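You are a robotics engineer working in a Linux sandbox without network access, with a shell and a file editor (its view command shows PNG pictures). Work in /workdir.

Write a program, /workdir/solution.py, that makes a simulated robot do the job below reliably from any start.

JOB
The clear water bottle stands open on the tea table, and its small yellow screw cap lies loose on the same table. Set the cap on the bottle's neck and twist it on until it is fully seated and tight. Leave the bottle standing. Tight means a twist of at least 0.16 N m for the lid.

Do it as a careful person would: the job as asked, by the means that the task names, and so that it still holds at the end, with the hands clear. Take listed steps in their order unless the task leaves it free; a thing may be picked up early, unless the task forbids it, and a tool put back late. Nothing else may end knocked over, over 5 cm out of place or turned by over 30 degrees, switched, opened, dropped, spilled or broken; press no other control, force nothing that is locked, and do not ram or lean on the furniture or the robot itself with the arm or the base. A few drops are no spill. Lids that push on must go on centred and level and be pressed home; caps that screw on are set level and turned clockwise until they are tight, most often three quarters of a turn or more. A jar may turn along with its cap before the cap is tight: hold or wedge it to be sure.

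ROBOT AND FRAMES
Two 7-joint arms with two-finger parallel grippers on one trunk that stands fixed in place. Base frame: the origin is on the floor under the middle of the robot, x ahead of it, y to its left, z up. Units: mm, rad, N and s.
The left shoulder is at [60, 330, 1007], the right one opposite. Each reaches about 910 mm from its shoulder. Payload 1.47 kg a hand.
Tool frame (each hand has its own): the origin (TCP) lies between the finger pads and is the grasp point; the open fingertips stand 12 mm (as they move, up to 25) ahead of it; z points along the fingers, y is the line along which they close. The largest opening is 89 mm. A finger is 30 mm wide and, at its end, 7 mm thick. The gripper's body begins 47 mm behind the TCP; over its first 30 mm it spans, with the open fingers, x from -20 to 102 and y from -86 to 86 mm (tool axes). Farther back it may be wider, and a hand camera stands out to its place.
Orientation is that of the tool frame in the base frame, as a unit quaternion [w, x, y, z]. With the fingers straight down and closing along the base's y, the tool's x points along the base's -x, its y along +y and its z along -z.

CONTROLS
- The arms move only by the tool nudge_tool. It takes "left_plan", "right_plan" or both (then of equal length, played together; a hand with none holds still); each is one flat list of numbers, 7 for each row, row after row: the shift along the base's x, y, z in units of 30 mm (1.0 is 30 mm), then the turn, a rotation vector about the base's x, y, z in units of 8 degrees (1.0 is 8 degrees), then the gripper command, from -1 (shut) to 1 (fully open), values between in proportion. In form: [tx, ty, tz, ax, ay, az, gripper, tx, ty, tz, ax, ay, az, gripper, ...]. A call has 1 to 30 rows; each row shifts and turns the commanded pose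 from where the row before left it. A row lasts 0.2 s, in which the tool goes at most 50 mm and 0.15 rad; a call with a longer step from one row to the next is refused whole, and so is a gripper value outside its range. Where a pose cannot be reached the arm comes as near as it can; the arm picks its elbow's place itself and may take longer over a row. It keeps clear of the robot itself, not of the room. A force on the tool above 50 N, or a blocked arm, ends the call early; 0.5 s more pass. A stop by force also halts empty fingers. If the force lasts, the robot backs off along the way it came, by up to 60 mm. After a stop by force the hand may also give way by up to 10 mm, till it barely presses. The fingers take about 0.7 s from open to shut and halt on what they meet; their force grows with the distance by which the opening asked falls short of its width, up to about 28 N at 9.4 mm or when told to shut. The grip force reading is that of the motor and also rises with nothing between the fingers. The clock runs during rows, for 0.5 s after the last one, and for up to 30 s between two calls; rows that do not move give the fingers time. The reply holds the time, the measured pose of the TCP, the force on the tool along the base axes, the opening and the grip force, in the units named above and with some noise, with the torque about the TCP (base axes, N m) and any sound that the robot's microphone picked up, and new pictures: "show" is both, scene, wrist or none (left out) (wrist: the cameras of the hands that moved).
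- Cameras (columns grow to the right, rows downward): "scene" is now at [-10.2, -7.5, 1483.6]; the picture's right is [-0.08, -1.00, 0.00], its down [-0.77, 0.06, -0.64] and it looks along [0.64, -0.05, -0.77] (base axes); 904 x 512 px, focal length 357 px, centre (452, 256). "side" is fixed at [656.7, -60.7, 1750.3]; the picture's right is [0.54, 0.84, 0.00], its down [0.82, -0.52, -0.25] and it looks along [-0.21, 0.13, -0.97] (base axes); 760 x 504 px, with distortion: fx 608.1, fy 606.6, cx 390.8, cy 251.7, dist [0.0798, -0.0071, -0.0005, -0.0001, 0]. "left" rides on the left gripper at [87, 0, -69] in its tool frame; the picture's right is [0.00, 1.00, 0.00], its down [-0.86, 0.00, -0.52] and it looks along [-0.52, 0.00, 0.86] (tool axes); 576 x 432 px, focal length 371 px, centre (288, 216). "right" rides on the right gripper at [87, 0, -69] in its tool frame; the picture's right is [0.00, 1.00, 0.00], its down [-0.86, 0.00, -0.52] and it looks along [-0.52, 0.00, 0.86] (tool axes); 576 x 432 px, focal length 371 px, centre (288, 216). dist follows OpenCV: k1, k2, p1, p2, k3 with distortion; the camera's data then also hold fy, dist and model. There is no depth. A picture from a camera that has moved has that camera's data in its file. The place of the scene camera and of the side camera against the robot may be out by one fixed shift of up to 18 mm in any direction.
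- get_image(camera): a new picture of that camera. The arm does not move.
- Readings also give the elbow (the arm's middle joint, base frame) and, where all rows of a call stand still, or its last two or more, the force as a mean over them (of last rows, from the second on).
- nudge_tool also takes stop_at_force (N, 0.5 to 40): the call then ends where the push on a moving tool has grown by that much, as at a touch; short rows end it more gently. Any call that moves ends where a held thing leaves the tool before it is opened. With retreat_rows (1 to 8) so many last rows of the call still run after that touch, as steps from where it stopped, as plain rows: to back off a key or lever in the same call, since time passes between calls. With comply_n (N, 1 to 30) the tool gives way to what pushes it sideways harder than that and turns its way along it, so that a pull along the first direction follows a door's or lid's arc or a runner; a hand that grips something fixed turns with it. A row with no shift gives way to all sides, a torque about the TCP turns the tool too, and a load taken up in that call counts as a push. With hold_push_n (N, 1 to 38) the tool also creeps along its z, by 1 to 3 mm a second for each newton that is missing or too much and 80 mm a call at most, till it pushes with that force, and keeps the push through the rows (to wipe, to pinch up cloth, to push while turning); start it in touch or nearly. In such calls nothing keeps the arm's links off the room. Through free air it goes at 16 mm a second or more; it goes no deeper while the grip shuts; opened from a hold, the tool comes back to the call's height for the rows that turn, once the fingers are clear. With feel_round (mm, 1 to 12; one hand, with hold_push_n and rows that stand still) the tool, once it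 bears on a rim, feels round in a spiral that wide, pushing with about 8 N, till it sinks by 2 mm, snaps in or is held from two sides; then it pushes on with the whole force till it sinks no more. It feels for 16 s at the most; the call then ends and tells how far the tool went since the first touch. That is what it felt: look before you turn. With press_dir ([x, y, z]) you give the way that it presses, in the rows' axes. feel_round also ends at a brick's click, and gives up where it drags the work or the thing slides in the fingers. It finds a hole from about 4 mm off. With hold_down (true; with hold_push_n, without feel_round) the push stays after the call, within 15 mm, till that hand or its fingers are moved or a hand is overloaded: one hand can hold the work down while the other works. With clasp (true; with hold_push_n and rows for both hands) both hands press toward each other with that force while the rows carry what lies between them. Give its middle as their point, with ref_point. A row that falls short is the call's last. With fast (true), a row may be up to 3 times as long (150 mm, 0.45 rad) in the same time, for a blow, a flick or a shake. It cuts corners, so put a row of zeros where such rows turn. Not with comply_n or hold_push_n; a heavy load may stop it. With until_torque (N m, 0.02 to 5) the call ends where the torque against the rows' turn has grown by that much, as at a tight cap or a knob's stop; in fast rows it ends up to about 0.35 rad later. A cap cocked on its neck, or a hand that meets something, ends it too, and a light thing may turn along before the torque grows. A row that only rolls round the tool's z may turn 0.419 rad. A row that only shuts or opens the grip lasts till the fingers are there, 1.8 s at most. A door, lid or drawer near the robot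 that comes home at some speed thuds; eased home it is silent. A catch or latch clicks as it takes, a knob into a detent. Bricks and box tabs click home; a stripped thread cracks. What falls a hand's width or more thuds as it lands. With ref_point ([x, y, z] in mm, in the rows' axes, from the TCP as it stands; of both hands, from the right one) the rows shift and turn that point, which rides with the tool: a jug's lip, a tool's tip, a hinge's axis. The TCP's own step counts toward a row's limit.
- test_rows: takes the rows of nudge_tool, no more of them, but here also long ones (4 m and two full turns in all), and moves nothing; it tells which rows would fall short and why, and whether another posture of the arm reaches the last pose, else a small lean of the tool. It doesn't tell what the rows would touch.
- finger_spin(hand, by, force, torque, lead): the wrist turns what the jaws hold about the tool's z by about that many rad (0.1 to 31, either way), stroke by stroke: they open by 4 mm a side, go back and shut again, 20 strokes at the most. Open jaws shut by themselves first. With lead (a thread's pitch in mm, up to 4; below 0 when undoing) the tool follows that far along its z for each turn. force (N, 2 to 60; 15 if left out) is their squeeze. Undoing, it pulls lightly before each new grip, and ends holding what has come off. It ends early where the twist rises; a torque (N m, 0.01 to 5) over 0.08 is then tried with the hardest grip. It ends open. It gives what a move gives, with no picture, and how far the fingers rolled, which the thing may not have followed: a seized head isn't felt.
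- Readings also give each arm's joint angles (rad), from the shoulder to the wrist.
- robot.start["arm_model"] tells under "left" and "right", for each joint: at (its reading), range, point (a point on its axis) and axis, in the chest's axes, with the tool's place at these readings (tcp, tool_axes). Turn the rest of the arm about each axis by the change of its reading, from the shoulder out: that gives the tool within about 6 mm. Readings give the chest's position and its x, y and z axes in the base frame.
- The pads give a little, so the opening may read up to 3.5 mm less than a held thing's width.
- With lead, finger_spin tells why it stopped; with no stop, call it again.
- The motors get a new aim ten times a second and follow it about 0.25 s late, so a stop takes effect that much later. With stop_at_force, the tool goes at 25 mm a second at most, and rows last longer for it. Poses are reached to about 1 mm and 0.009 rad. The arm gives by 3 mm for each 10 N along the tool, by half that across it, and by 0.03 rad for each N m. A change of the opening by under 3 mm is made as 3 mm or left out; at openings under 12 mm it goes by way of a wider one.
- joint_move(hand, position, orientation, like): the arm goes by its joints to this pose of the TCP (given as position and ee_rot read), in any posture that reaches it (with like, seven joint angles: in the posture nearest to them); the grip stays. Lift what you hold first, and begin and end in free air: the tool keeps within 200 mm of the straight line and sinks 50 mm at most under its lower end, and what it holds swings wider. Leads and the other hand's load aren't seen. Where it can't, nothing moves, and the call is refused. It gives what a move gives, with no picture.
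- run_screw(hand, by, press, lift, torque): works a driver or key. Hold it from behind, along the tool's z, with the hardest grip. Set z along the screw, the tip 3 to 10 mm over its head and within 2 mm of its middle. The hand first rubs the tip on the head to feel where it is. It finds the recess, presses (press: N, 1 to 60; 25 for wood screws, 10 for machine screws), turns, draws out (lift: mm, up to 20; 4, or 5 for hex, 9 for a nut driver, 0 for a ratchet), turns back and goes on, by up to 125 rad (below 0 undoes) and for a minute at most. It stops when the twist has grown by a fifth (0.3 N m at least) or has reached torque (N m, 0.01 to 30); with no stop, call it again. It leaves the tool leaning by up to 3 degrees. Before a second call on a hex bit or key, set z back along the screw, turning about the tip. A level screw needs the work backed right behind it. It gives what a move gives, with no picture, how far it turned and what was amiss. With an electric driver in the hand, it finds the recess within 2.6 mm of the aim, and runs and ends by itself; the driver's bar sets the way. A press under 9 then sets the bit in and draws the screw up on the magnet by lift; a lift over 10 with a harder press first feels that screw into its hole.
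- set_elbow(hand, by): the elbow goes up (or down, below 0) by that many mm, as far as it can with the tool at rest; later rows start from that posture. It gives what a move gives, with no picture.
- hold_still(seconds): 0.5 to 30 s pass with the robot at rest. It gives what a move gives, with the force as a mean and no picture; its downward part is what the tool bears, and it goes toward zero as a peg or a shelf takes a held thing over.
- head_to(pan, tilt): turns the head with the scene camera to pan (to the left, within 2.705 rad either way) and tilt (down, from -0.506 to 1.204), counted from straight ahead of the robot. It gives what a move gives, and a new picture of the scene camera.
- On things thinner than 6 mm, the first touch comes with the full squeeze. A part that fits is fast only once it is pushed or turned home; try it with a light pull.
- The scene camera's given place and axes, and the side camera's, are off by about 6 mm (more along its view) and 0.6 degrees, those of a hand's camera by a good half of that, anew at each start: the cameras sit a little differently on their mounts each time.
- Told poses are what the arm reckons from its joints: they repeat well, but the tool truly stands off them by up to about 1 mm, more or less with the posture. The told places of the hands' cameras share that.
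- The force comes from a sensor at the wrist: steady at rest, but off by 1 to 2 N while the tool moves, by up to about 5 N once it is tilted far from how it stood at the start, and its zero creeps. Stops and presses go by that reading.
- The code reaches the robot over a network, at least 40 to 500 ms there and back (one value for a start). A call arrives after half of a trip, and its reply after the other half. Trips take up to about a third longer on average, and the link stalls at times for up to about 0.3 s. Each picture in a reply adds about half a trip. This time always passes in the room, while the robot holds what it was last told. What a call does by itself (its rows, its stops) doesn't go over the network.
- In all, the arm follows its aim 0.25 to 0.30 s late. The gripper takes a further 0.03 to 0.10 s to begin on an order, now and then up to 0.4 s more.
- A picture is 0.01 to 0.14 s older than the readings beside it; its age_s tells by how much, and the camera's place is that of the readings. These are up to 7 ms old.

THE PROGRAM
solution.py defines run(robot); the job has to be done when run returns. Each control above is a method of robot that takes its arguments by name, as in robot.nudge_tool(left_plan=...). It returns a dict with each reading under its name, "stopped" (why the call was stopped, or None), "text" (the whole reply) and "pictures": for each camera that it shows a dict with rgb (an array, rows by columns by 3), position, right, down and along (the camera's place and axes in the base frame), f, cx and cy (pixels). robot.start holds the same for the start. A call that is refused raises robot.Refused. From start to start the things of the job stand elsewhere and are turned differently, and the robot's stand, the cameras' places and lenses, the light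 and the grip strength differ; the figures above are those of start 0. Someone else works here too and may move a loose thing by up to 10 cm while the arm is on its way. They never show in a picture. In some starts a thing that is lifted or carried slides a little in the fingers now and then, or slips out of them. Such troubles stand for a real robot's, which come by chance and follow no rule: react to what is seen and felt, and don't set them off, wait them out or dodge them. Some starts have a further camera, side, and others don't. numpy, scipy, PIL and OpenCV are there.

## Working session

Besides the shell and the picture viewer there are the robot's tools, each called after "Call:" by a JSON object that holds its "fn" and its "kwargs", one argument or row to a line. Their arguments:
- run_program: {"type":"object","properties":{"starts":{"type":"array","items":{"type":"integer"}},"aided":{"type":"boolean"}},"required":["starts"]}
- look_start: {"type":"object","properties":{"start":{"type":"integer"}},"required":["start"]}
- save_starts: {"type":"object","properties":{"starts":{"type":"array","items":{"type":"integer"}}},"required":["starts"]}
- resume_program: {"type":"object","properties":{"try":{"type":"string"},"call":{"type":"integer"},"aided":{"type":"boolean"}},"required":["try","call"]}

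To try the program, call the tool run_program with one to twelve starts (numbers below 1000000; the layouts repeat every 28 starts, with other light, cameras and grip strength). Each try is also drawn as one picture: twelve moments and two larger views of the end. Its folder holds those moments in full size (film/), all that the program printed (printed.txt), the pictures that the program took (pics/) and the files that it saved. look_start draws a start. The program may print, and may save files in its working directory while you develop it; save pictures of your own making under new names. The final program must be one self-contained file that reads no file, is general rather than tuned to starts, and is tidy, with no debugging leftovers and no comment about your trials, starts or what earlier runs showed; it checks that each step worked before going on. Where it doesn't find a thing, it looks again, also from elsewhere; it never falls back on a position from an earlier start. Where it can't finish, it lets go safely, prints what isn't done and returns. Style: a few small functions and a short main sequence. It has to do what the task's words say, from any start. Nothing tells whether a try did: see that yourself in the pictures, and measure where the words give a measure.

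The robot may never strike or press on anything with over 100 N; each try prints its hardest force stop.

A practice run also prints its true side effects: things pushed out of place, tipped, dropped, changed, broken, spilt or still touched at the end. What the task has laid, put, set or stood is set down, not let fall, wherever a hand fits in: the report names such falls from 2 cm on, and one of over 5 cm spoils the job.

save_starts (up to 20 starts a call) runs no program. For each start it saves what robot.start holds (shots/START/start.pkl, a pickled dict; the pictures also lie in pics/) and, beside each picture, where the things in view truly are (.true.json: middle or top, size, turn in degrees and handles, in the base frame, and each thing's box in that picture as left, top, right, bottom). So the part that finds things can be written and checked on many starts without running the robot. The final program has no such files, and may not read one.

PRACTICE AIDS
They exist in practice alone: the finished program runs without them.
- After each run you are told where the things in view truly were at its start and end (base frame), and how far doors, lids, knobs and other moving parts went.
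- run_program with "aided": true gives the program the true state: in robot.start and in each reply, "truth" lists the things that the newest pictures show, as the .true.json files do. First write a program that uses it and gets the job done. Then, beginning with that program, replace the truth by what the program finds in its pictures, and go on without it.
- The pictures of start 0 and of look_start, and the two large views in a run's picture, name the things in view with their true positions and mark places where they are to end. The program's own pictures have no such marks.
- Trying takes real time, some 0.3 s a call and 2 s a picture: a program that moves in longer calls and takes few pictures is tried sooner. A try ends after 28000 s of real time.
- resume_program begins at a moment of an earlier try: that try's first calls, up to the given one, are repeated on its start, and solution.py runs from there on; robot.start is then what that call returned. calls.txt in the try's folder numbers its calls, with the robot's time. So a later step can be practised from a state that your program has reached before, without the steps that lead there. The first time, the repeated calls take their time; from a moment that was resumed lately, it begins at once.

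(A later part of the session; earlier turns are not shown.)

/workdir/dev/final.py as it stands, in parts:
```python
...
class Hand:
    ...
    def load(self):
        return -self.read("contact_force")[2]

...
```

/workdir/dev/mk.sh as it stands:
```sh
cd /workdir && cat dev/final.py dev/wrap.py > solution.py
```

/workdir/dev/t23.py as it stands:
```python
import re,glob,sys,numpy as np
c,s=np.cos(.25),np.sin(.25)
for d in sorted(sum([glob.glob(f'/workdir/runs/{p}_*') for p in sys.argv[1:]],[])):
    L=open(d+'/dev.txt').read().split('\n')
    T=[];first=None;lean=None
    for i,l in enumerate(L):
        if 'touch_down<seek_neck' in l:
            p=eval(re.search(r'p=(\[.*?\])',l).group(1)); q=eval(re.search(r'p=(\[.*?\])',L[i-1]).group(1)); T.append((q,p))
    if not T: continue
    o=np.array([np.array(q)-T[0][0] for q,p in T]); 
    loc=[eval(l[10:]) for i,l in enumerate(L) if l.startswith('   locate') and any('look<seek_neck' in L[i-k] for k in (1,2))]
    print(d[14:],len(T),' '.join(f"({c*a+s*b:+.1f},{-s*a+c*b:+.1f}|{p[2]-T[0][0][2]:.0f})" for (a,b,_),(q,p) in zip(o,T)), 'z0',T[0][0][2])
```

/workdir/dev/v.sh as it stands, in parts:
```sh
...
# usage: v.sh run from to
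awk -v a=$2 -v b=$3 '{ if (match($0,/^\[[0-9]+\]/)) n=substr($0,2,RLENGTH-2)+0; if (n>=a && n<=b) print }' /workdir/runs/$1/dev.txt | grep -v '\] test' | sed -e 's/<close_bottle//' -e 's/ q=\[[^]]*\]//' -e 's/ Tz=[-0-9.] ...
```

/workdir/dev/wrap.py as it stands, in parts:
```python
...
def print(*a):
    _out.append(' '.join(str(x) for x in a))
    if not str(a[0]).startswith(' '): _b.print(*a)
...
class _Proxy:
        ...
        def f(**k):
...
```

Call:
{"fn": "run_program", "kwargs": {
  "starts": [112,113,114,115,116,117,118,119,120,121,122,123],
  "aided": false
}}

```text
start 112: the program ran to its end; ended at 445 s after 238 calls; force stops 0; side effects: none; picture: runs/025_start112/film.png
truly, at the start (base frame, mm): water bottle middle [708.0, -49.0, 906.0], turned -85.0 degrees
truly, at the end (base frame, mm): water bottle middle [710.0, -48.0, 906.0], turned -85.0 degrees; lid middle [710.0, -48.0, 1010.0], turned 76.0 degrees; mug middle [730.0, -270.0, 847.0], turned -90.0 degrees
truly, parts that move: kettle lid turns from 0 (shut) to 82 (open) degrees: -0 at the start, -0 to -0 on the way, -0 at the end; kettle switch turns from 0 (shut) to 14 (open) degrees: 0 at the start, 0 to 0 on the way, 0 at the end
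Trouble: the cap does not go over the neck.
Done: the cap is seated and tight, and the bottle stands in its place.

start 113: the program ran to its end; ended at 285 s after 178 calls; force stops 0; side effects: none; picture: runs/025_start113/film.png
truly, at the start (base frame, mm): water bottle middle [668.0, -29.0, 906.0], turned -39.0 degrees
truly, at the end (base frame, mm): water bottle middle [665.0, -28.0, 906.0], turned -45.0 degrees; lid middle [665.0, -28.0, 1010.0], turned 77.0 degrees
truly, parts that move: kettle lid turns from 0 (shut) to 82 (open) degrees: -0 at the start, -0 to -0 on the way, -0 at the end; kettle switch turns from 0 (shut) to 14 (open) degrees: 0 at the start, 0 to 0 on the way, 0 at the end
Trouble: the bottle slid in the fingers.
Done: the cap is seated and tight, and the bottle stands in its place.

start 114: the program ran to its end; ended at 221 s after 129 calls; force stops 0; side effects: none; picture: runs/025_start114/film.png
truly, at the start (base frame, mm): water bottle middle [625.0, 63.0, 906.0], turned 88.0 degrees
truly, at the end (base frame, mm): water bottle middle [628.0, 69.0, 906.0], turned 86.0 degrees; lid middle [628.0, 69.0, 1010.0], turned 88.0 degrees; mug middle [730.0, -320.0, 847.0], turned -90.0 degrees
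truly, parts that move: kettle lid turns from 0 (shut) to 82 (open) degrees: -0 at the start, -0 to -0 on the way, -0 at the end; kettle switch turns from 0 (shut) to 14 (open) degrees: 0 at the start, 0 to 0 on the way, 0 at the end
Done: the cap is seated and tight, and the bottle stands in its place.

start 115: the program ran to its end; ended at 261 s after 169 calls; force stops 0; side effects: none; picture: runs/025_start115/film.png
truly, at the start (base frame, mm): water bottle middle [754.0, -188.0, 906.0], turned 39.0 degrees
truly, at the end (base frame, mm): water bottle middle [755.0, -186.0, 906.0], turned 36.0 degrees; lid middle [755.0, -186.0, 1010.0], turned 67.0 degrees; mug middle [730.0, -320.0, 847.0], turned -90.0 degrees
truly, parts that move: kettle lid turns from 0 (shut) to 82 (open) degrees: -0 at the start, -0 to -0 on the way, -0 at the end; kettle switch turns from 0 (shut) to 14 (open) degrees: 0 at the start, 0 to 0 on the way, 0 at the end
Done: the cap is seated and tight, and the bottle stands in its place.

start 116: the program ran to its end; ended at 270 s after 167 calls; force stops 0; side effects: none; picture: runs/025_start116/film.png
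truly, at the start (base frame, mm): water bottle middle [740.0, -127.0, 906.0], turned 17.0 degrees
truly, at the end (base frame, mm): water bottle middle [741.0, -125.0, 906.0], turned 18.0 degrees; lid middle [741.0, -125.0, 1010.0], turned 74.0 degrees
truly, parts that move: kettle lid turns from 0 (shut) to 82 (open) degrees: -0 at the start, -0 to -0 on the way, -0 at the end; kettle switch turns from 0 (shut) to 14 (open) degrees: 0 at the start, 0 to 0 on the way, 0 at the end
Done: the cap is seated and tight, and the bottle stands in its place.

start 117: the program ran to its end; ended at 365 s after 213 calls; force stops 0; side effects: none; picture: runs/025_start117/film.png
truly, at the start (base frame, mm): water bottle middle [814.0, -120.0, 906.0], turned -9.0 degrees; mug middle [630.0, -220.0, 847.0], turned -90.0 degrees
truly, at the end (base frame, mm): water bottle middle [818.0, -116.0, 906.0], turned -9.0 degrees; mug middle [630.0, -220.0, 847.0], turned -90.0 degrees; lid middle [818.0, -116.0, 1010.0], turned 61.0 degrees; mug middle [710.0, -350.0, 847.0], turned -90.0 degrees
truly, parts that move: kettle lid turns from 0 (shut) to 82 (open) degrees: -0 at the start, -0 to -0 on the way, -0 at the end; kettle switch turns from 0 (shut) to 14 (open) degrees: 0 at the start, 0 to 0 on the way, 0 at the end
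Trouble: the right hand fell short.
Trouble: the right hand fell short.
Done: the cap is seated and tight, and the bottle stands in its place.

start 118: the program ran to its end; ended at 237 s after 129 calls; force stops 0; side effects: none; picture: runs/025_start118/film.png
truly, at the start (base frame, mm): water bottle middle [723.0, 121.0, 906.0], turned 105.0 degrees
truly, at the end (base frame, mm): water bottle middle [727.0, 128.0, 906.0], turned 108.0 degrees; lid middle [727.0, 128.0, 1010.0], turned 89.0 degrees; mug middle [730.0, -270.0, 847.0], turned -90.0 degrees
truly, parts that move: kettle lid turns from 0 (shut) to 82 (open) degrees: -0 at the start, -0 to -0 on the way, -0 at the end; kettle switch turns from 0 (shut) to 14 (open) degrees: 0 at the start, 0 to 0 on the way, 0 at the end
Done: the cap is seated and tight, and the bottle stands in its place.

start 119: the program ran to its end; ended at 319 s after 171 calls; force stops 0; side effects: none; picture: runs/025_start119/film.png
truly, at the start (base frame, mm): water bottle middle [628.0, -177.0, 906.0], turned -145.0 degrees
truly, at the end (base frame, mm): water bottle middle [629.0, -175.0, 906.0], turned -150.0 degrees; lid middle [629.0, -175.0, 1010.0], turned 62.0 degrees; mug middle [730.0, -220.0, 847.0], turned -90.0 degrees
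truly, parts that move: kettle lid turns from 0 (shut) to 82 (open) degrees: -0 at the start, -0 to -0 on the way, -0 at the end; kettle switch turns from 0 (shut) to 14 (open) degrees: 0 at the start, 0 to 0 on the way, 0 at the end
Done: the cap is seated and tight, and the bottle stands in its place.

start 120: the program ran to its end; ended at 256 s after 153 calls; force stops 0; side effects: none; picture: runs/025_start120/film.png
truly, at the start (base frame, mm): water bottle middle [729.0, -60.0, 906.0], turned 92.0 degrees
truly, at the end (base frame, mm): water bottle middle [729.0, -59.0, 906.0], turned 94.0 degrees; lid middle [729.0, -59.0, 1010.0], turned 79.0 degrees
truly, parts that move: kettle lid turns from 0 (shut) to 82 (open) degrees: -0 at the start, -0 to -0 on the way, -0 at the end; kettle switch turns from 0 (shut) to 14 (open) degrees: 0 at the start, 0 to 0 on the way, 0 at the end
Done: the cap is seated and tight, and the bottle stands in its place.

start 121: the program ran to its end; ended at 243 s after 158 calls; force stops 0; side effects: none; picture: runs/025_start121/film.png
truly, at the start (base frame, mm): water bottle middle [667.0, -79.0, 906.0], turned 54.0 degrees
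truly, at the end (base frame, mm): water bottle middle [664.0, -82.0, 906.0], turned 58.0 degrees; lid middle [664.0, -82.0, 1010.0], turned 79.0 degrees; mug middle [730.0, -270.0, 847.0], turned -90.0 degrees
truly, parts that move: kettle lid turns from 0 (shut) to 82 (open) degrees: -0 at the start, -0 to -0 on the way, -0 at the end; kettle switch turns from 0 (shut) to 14 (open) degrees: 0 at the start, 0 to 0 on the way, 0 at the end
Done: the cap is seated and tight, and the bottle stands in its place.

start 122: the program ran to its end; ended at 466 s after 285 calls; force stops 0; side effects: none; picture: runs/025_start122/film.png
truly, at the start (base frame, mm): water bottle middle [793.0, 22.0, 906.0], turned -98.0 degrees
truly, at the end (base frame, mm): water bottle middle [794.0, 24.0, 906.0], turned -109.0 degrees; lid middle [794.0, 24.0, 1010.0], turned 71.0 degrees
truly, parts that move: kettle lid turns from 0 (shut) to 82 (open) degrees: -0 at the start, -0 to -0 on the way, -0 at the end; kettle switch turns from 0 (shut) to 14 (open) degrees: 0 at the start, 0 to 0 on the way, 0 at the end
Trouble: the bottle slid in the fingers.
Trouble: the bottle slid in the fingers.
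Trouble: the bottle slid in the fingers.
Trouble: the bottle slid in the fingers.
Trouble: the bottle slid in the fingers.
Done: the cap is seated and tight, and the bottle stands in its place.

start 123: the program ran to its end; ended at 291 s after 172 calls; force stops 0; side effects: none; picture: runs/025_start123/film.png
truly, at the start (base frame, mm): water bottle middle [740.0, -201.0, 906.0], turned 166.0 degrees; lid middle [720.0, 0.0, 806.0], turned 0.0 degrees
truly, at the end (base frame, mm): water bottle middle [741.0, -201.0, 906.0], turned 175.0 degrees; lid middle [741.0, -201.0, 1010.0], turned 70.0 degrees
truly, parts that move: kettle lid turns from 0 (shut) to 82 (open) degrees: -0 at the start, -0 to -0 on the way, -0 at the end; kettle switch turns from 0 (shut) to 14 (open) degrees: 0 at the start, 0 to 0 on the way, 0 at the end
Done: the cap is seated and tight, and the bottle stands in its place.
```

```bash
cd /workdir; python3 - <<'E'
import glob, numpy as np, cv2, json
ims=[]
for d in sorted(glob.glob('runs/025_*')):
    L=sorted(glob.glob(d+'/pics/*_left.png'))
    best=[f for f in L if abs(json.load(open(f[:-4]+'.json')).get('position',[0,0,0])[2]-1101)<6]
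    im=cv2.imread(best[-1])[170:400,170:410].copy(); cv2.putText(im,d[-3:],(4,18),0,.6,(0,0,255),2); ims.append(im)
cv2.imwrite('dev/m.png',np.vstack([np.hstack(ims[:6]),np.hstack(ims[6:])]))
E
sh dev/mk.sh
```

```text
(no output)
```

View /workdir/dev/m.png

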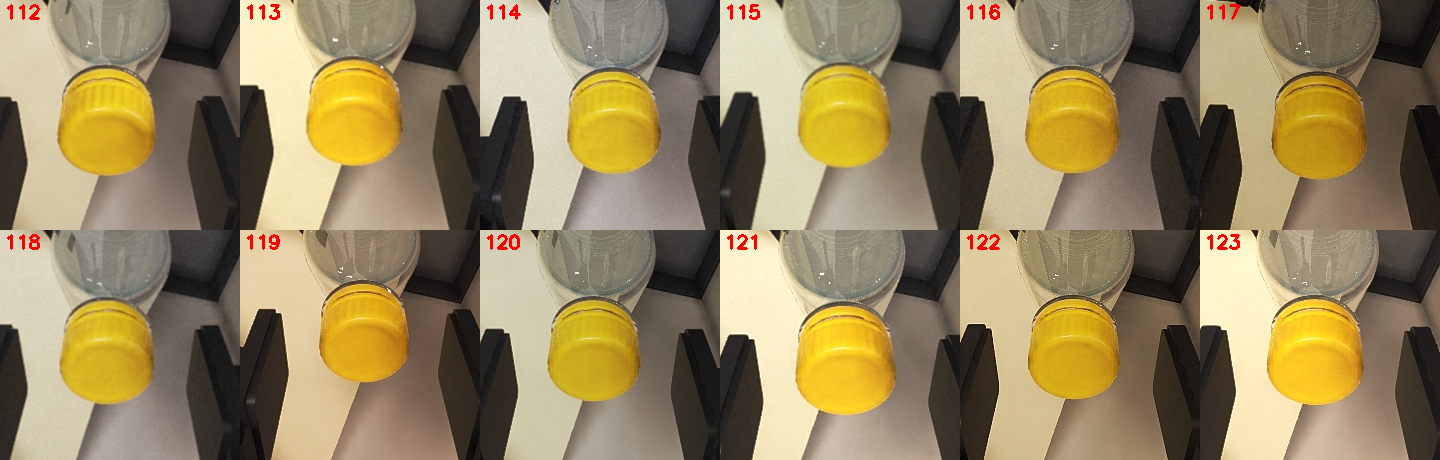

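Call:
{"fn": "run_program", "kwargs": {
  "starts": [112,117],
  "aided": true
}}

```text
start 112: the program ran to its end; ended at 281 s after 147 calls; force stops 0; side effects: none; picture: runs/026_start112/film.png
truly, at the start (base frame, mm): water bottle middle [708.0, -49.0, 906.0], turned -85.0 degrees
truly, at the end (base frame, mm): water bottle middle [712.0, -46.0, 906.0], turned -85.0 degrees; lid middle [712.0, -46.0, 1010.0], turned 76.0 degrees; mug middle [730.0, -270.0, 847.0], turned -90.0 degrees
truly, parts that move: kettle lid turns from 0 (shut) to 82 (open) degrees: -0 at the start, -0 to -0 on the way, -0 at the end; kettle switch turns from 0 (shut) to 14 (open) degrees: 0 at the start, 0 to 0 on the way, 0 at the end
Done: the cap is seated and tight, and the bottle stands in its place.

start 117: the program ran to its end; ended at 360 s after 210 calls; force stops 0; side effects: none; picture: runs/026_start117/film.png
truly, at the start (base frame, mm): water bottle middle [814.0, -120.0, 906.0], turned -9.0 degrees; mug middle [630.0, -220.0, 847.0], turned -90.0 degrees
truly, at the end (base frame, mm): water bottle middle [818.0, -116.0, 906.0], turned -10.0 degrees; mug middle [630.0, -220.0, 847.0], turned -90.0 degrees; lid middle [818.0, -116.0, 1010.0], turned 61.0 degrees; mug middle [710.0, -350.0, 847.0], turned -90.0 degrees
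truly, parts that move: kettle lid turns from 0 (shut) to 82 (open) degrees: -0 at the start, -0 to -0 on the way, -0 at the end; kettle switch turns from 0 (shut) to 14 (open) degrees: 0 at the start, 0 to 0 on the way, 0 at the end
Trouble: the right hand fell short.
Trouble: the right hand fell short.
Done: the cap is seated and tight, and the bottle stands in its place.
```

```bash
cd /workdir; grep -B4 "fell short" runs/026_start117/dev.txt | sed -e 's/<close_bottle//' | cut -c1-340; grep "_spot\|read_scene" runs/026_start117/dev.txt; python3 dev/t23.py 026; grep -A1 "look<seek_neck" runs/026_start112/dev.txt | grep -v "^--" | cut -c1-140;  grep -c . runs/025_start112/calls.txt; ls runs/025_start112/pics | grep png | tr '\n' ' '
```

```text
[115] t=221 l move<rest<survey p=[400.0, 150.3, 1218.7] F=[0.1, -0.1, -0.5] Tz=0.0 w=88.7 q=[0.6, -0.2, -0.1, 1.5, -0.0, 1.8, -2.4]  
[116] t=223 l swing<rest<survey p=[400.0, 150.2, 1220.0] F=[-0.1, -0.2, -0.1] Tz=0.01 w=88.7 q=[0.6, -0.2, -0.1, 1.5, -0.0, 1.8, -2.4]  
   read_scene ([533.7, 252.7], None, True)
[117] t=229 r move<go<move_bottle p=[456.5, 157.4, 1098.7] F=[10.5, -4.9, 0.9] Tz=0.59 w=88.7 q=[0.3, 0.0, 0.6, 2.2, -0.0, -0.3, 0.1]  
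Trouble: the right hand fell short.
--
[132] t=251 l move<rest<survey p=[401.7, 150.0, 1218.8] F=[-0.4, -0.2, -0.1] Tz=0.01 w=88.7 q=[0.7, -0.2, -0.2, 1.5, -0.0, 1.8, -2.4]  
[133] t=252 l swing<rest<survey p=[400.9, 149.6, 1220.0] F=[-0.4, -0.1, -0.1] Tz=0.01 w=88.7 q=[0.7, -0.2, -0.2, 1.5, -0.0, 1.8, -2.4]  
   read_scene ([533.5, 252.8], None, True)
[134] t=258 r move<go<move_bottle p=[457.0, 158.2, 1098.1] F=[11.2, -4.9, 1.3] Tz=0.58 w=88.7 q=[0.3, 0.0, 0.6, 2.2, -0.0, -0.3, 0.1]  
Trouble: the right hand fell short.
   read_scene ([814.0, -117.0], [571.0, 101.3], True)
   work_spot [530.0, 250.0]
   read_scene ([533.7, 252.7], None, True)
   read_scene ([533.5, 252.8], None, True)
   read_scene ([533.9, 252.7], None, True)
   read_scene ([820.7, -113.5], None, True)
026_start112 2 (+0.0,+0.0|-4) (-0.7,+0.9|-11) z0 1042.5
026_start117 1 (+0.0,+0.0|-11) z0 1042.5
[59] pic8 left look<seek_neck<set_cap<close_bottle [('wat', 627, 184, 906, 0, -67), ('lid', 647, 114, 1049, 0, -1)]
   locate [626.4, 177.9, 999.5]
[61] pic9 left look<seek_neck<set_cap<close_bottle [('wat', 627, 184, 906, 0, -67), ('lid', 627, 180, 1055, 0, -1)]
   locate [626.3, 178.1, 999.5]
238
000_left.png 000_right.png 000_scene.png 000_side.png 008_right.png 009_left.png 011_right.png 016_left.png 023_right.png 025_right.png 028_right.png 067_left.png 075_left.png 078_left.png 098_left.png 155_right.png 156_left.png 158_right.png 163_left.png 170_left.png 177_left.png 179_left.png 189_left.png 192_left.png 198_left.png 204_left.png 206_left.png 217_right.png 218_left.png 220_right.png 225_left.png 230_right.png 232_right.png 234_right.png 269_right.png 270_left.png 272_right.png 276_left.png 
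```

```bash
cd /workdir; cat > dev/t26.py <<'E'
import re,glob,sys,numpy as np
from collections import defaultdict
R=defaultdict(list)
for d in sorted(sum([glob.glob(f'/workdir/runs/{p}_*') for p in sys.argv[1:]],[])):
    for l in open(d+'/dev.txt'):
        m=re.match(r'\[(\d+)\] t=\d+ (\w) (\S+) p=(\[.*?\]) F=(\[.*?\])',l)
        if m and m.group(3).startswith(('move','swing')):
            F=np.array(eval(m.group(5)))
            if np.hypot(*F[:2])>4 or F[2]>4.5 or F[2]<-7: R[m.group(2),m.group(3).replace('<close_bottle','')[:45]].append((d[14:],m.group(1),m.group(4),m.group(5)))
for k,v in R.items():
    print(k,len(v)); [print('    ',*x) for x in v[:4]]
E
python3 dev/t26.py 019 020 021 022 024 026; echo; python3 - <<'E'
import pickle,glob,re
for d in ['runs/026_start117','runs/021_start100']:
    print(d,[ (l.split()[3][:28],re.search(r'p=\[.*?\]',l).group(0),re.search(r'F=\[.*?\]',l).group(0)) for l in open(d+'/dev.txt') if re.search(r' r move<withdraw',l)])
E
```

```text
('r', 'move<go<move_bottle') 25
     019_start5 111 [447.3, 132.2, 1104.5] [9.2, -18.7, 6.3]
     020_start5 92 [449.9, 137.5, 1099.2] [12.6, -12.9, 4.0]
     020_start5 119 [451.5, 135.6, 1102.1] [9.2, -15.7, 5.9]
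     020_start5 352 [450.2, 137.5, 1101.1] [11.5, -15.8, 5.5]
('r', 'swing<rest<withdraw<let_go') 16
     020_start5 397 [469.5, -169.6, 1180.5] [3.9, -1.6, 0.7]
     020_start7 5 [469.9, -169.7, 1179.9] [-3.5, -2.1, 0.3]
     020_start7 148 [470.3, -169.9, 1180.3] [-3.8, -1.3, 0.4]
     020_start7 253 [470.1, -169.9, 1180.2] [-3.9, -1.5, 0.0]
('r', 'move<rest<withdraw<let_go') 16
     020_start7 4 [469.0, -170.3, 1180.4] [-3.8, -1.6, 0.1]
     020_start7 147 [470.3, -169.9, 1180.2] [-3.9, -1.0, 0.3]
     020_start7 252 [470.1, -169.9, 1180.2] [-3.8, -1.7, 0.1]
     020_start7 279 [470.4, -169.9, 1180.0] [-4.0, -1.6, 0.1]
('r', 'swing<rest<survey') 16
     020_start7 11 [470.6, -170.3, 1180.0] [-3.8, -1.8, 0.0]
     020_start7 154 [469.5, -170.5, 1180.3] [-3.8, -1.4, -0.1]
     020_start7 189 [469.9, -170.3, 1179.9] [-3.6, -1.8, 0.0]
     020_start7 314 [470.2, -169.9, 1180.0] [-3.9, -1.6, 0.1]
('r', 'move<go<carry_bottle<move_bottle') 163
     020_start7 27 [634.6, -159.0, 949.8] [-3.9, -1.5, -3.8]
     020_start7 28 [635.1, -150.2, 949.9] [-3.7, -1.7, -4.1]
     020_start7 29 [639.2, -135.4, 950.0] [-3.7, -1.6, -3.5]
     020_start7 30 [645.4, -119.6, 949.7] [-4.1, -1.5, -3.9]
('r', 'move<withdraw<move_bottle') 5
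     020_start7 59 [558.8, 173.5, 1089.8] [-4.1, -1.0, 0.1]
     020_start7 236 [560.3, 173.3, 1090.2] [-3.9, -1.6, 0.0]
     020_start7 353 [540.7, -37.4, 1089.1] [-3.6, -2.3, -0.6]
     026_start117 63 [466.3, 173.0, 1090.0] [3.0, 2.8, 0.1]
('r', 'move<rest<survey') 14
     020_start7 83 [470.9, -169.3, 1179.2] [-3.8, -1.7, 1.0]
     020_start7 153 [469.3, -171.3, 1179.5] [-3.9, -1.1, 0.1]
     020_start7 258 [468.8, -169.7, 1179.1] [-4.3, -1.3, -0.1]
     020_start7 402 [469.5, -171.0, 1179.8] [-4.1, -1.9, -0.3]
('r', 'swing<move_bottle<right_cap') 1
     020_start7 89 [545.8, 159.8, 1101.3] [-3.9, -1.5, 0.3]
('r', 'move<go<move_bottle<right_cap') 1
     020_start7 94 [596.7, 211.6, 970.1] [-3.8, -1.3, -0.1]
('r', 'move<go<carry_bottle<move_bottle<right_cap') 16
     020_start7 100 [635.2, 238.8, 948.7] [-3.8, -1.4, -3.9]
     020_start7 101 [634.1, 231.2, 949.9] [-3.9, -1.1, -3.1]
     020_start7 102 [635.4, 220.2, 950.8] [-4.0, -1.0, -4.0]
     020_start7 106 [620.3, 164.7, 949.6] [-3.8, -1.7, -3.9]
('r', 'move<rest<withdraw<move_bottle<right_cap') 1
     020_start7 131 [470.6, -169.7, 1179.3] [-3.9, -1.3, 0.3]
('r', 'swing<rest<withdraw<move_bottle<right_cap') 1
     020_start7 132 [470.2, -169.6, 1180.3] [-3.8, -1.4, 0.2]
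('r', 'move<go<grip_bottle<move_bottle') 3
     020_start7 201 [653.0, -129.5, 932.9] [-3.9, -1.5, 0.3]
     020_start7 298 [637.0, 253.1, 931.5] [-3.6, -1.8, 0.2]
     026_start117 23 [810.6, -121.1, 932.2] [4.6, 1.2, 0.5]
('r', 'move<rest<withdraw<move_bottle') 5
     020_start7 237 [469.3, -169.1, 1179.8] [-3.7, -1.9, 0.5]
     020_start7 463 [470.6, -170.3, 1180.1] [-3.6, -1.9, 0.3]
     024_start5 221 [470.5, -169.2, 1179.4] [3.8, -1.7, 0.7]
     026_start117 64 [470.2, -170.7, 1179.2] [5.8, 0.6, 0.2]
('r', 'move<go<screw_cap') 4
     020_start7 376 [526.6, -43.2, 886.5] [-3.8, -1.8, 0.1]
     021_start107 167 [597.8, 128.5, 888.5] [-4.7, -1.0, 2.0]
     024_start7 171 [548.1, 164.6, 887.5] [-4.3, -1.2, 0.8]
     026_start117 85 [457.2, 160.6, 886.4] [3.4, 2.8, -0.1]
('r', 'move<go<grip_bottle<screw_cap') 4
     020_start7 377 [629.0, 18.4, 871.2] [-4.0, -1.7, 0.0]
     021_start107 168 [688.3, 208.2, 870.4] [-4.4, -1.4, 2.2]
     024_start7 172 [630.9, 248.7, 871.9] [-3.8, -1.7, -0.2]
     026_start117 86 [533.2, 253.0, 872.4] [3.3, 2.4, -0.2]
('r', 'swing<move_bottle') 3
     020_start7 408 [519.0, -53.1, 1101.9] [-3.8, -1.8, 0.2]
     024_start7 203 [536.4, 154.3, 1101.8] [-3.7, -1.8, 0.1]
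     026_start117 16 [689.2, -152.4, 1101.9] [5.1, 0.9, 0.2]
('r', 'move<withdraw<let_go') 3
     020_start7 423 [540.8, -33.0, 1088.9] [-3.5, -2.1, -0.2]
     021_start107 186 [606.1, 136.9, 1088.2] [-4.4, -0.8, 2.3]
     026_start117 104 [464.6, 168.1, 1089.4] [3.5, 2.8, -0.4]
('r', 'swing<rest<withdraw<move_bottle') 5
     020_start7 464 [469.6, -169.8, 1179.9] [-4.2, -1.7, 0.5]
     024_start7 151 [469.7, -170.4, 1180.1] [-3.9, -1.3, 0.4]
     024_start7 248 [469.9, -169.4, 1180.2] [-3.6, -1.8, 0.0]
     026_start117 65 [469.7, -169.9, 1180.5] [5.8, 1.0, 0.5]
('l', 'move<lay_cap<turn_cap_over<right_cap') 2
     022_start10 215 [720.2, 49.9, 848.0] [1.9, 4.4, -0.5]
     022_start10 220 [732.4, 37.1, 847.8] [1.6, 3.8, -0.8]
('l', 'move<go<seek_neck<set_cap<set_cap') 131
     022_start11 159 [692.0, 160.6, 1040.5] [-1.8, -0.1, 8.2]
     022_start11 161 [690.7, 160.8, 1039.7] [0.8, -0.3, 6.6]
     022_start11 163 [691.9, 160.4, 1039.4] [-1.3, 0.3, 7.2]
     022_start11 165 [691.7, 160.4, 1039.4] [0.1, 0.5, 6.7]
('l', 'move<rest<withdraw<let_go') 3
     022_start17 65 [601.0, -106.7, 1035.7] [-2.8, -3.0, 1.1]
     026_start117 118 [398.6, 152.6, 1219.5] [-7.8, 7.4, -0.4]
     026_start117 135 [397.9, 153.1, 1219.5] [-8.0, 7.3, -0.5]
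('r', 'move<rest<withdraw<let_go<get_ready') 1
     026_start117 4 [470.3, -170.4, 1179.9] [5.7, 1.1, 0.3]
('r', 'swing<rest<withdraw<let_go<get_ready') 1
     026_start117 5 [469.6, -169.9, 1180.5] [5.5, 1.0, 0.4]
('l', 'swing<rest<withdraw<let_go') 2
     026_start117 119 [398.6, 152.7, 1219.7] [-7.6, 7.0, -1.0]
     026_start117 136 [398.7, 152.7, 1219.3] [-8.6, 7.5, -0.8]

runs/026_start117 [('move<withdraw<move_bottle<cl', 'p=[466.3, 173.0, 1090.0]', 'F=[3.0, 2.8, 0.1]'), ('move<withdraw<let_go', 'p=[464.6, 168.1, 1089.4]', 'F=[3.5, 2.8, -0.4]'), ('move<withdraw<let_go', 'p=[390.7, 73.1, 1147.9]', 'F=[2.4, 2.5, -0.2]'), ('move<withdraw<let_go', 'p=[389.4, 74.0, 1147.5]', 'F=[2.6, 2.8, -0.1]'), ('move<withdraw<move_bottle', 'p=[717.9, -144.4, 1089.7]', 'F=[4.8, 1.0, 0.3]')]
runs/021_start100 [('move<withdraw<move_bottle<cl', 'p=[624.9, 174.2, 1089.5]', 'F=[0.8, -0.7, -0.3]'), ('move<withdraw<let_go', 'p=[618.2, 168.0, 1089.4]', 'F=[0.4, -1.0, 0.6]'), ('move<withdraw<move_bottle', 'p=[748.6, -67.2, 1089.8]', 'F=[0.9, -1.0, 0.3]')]
```

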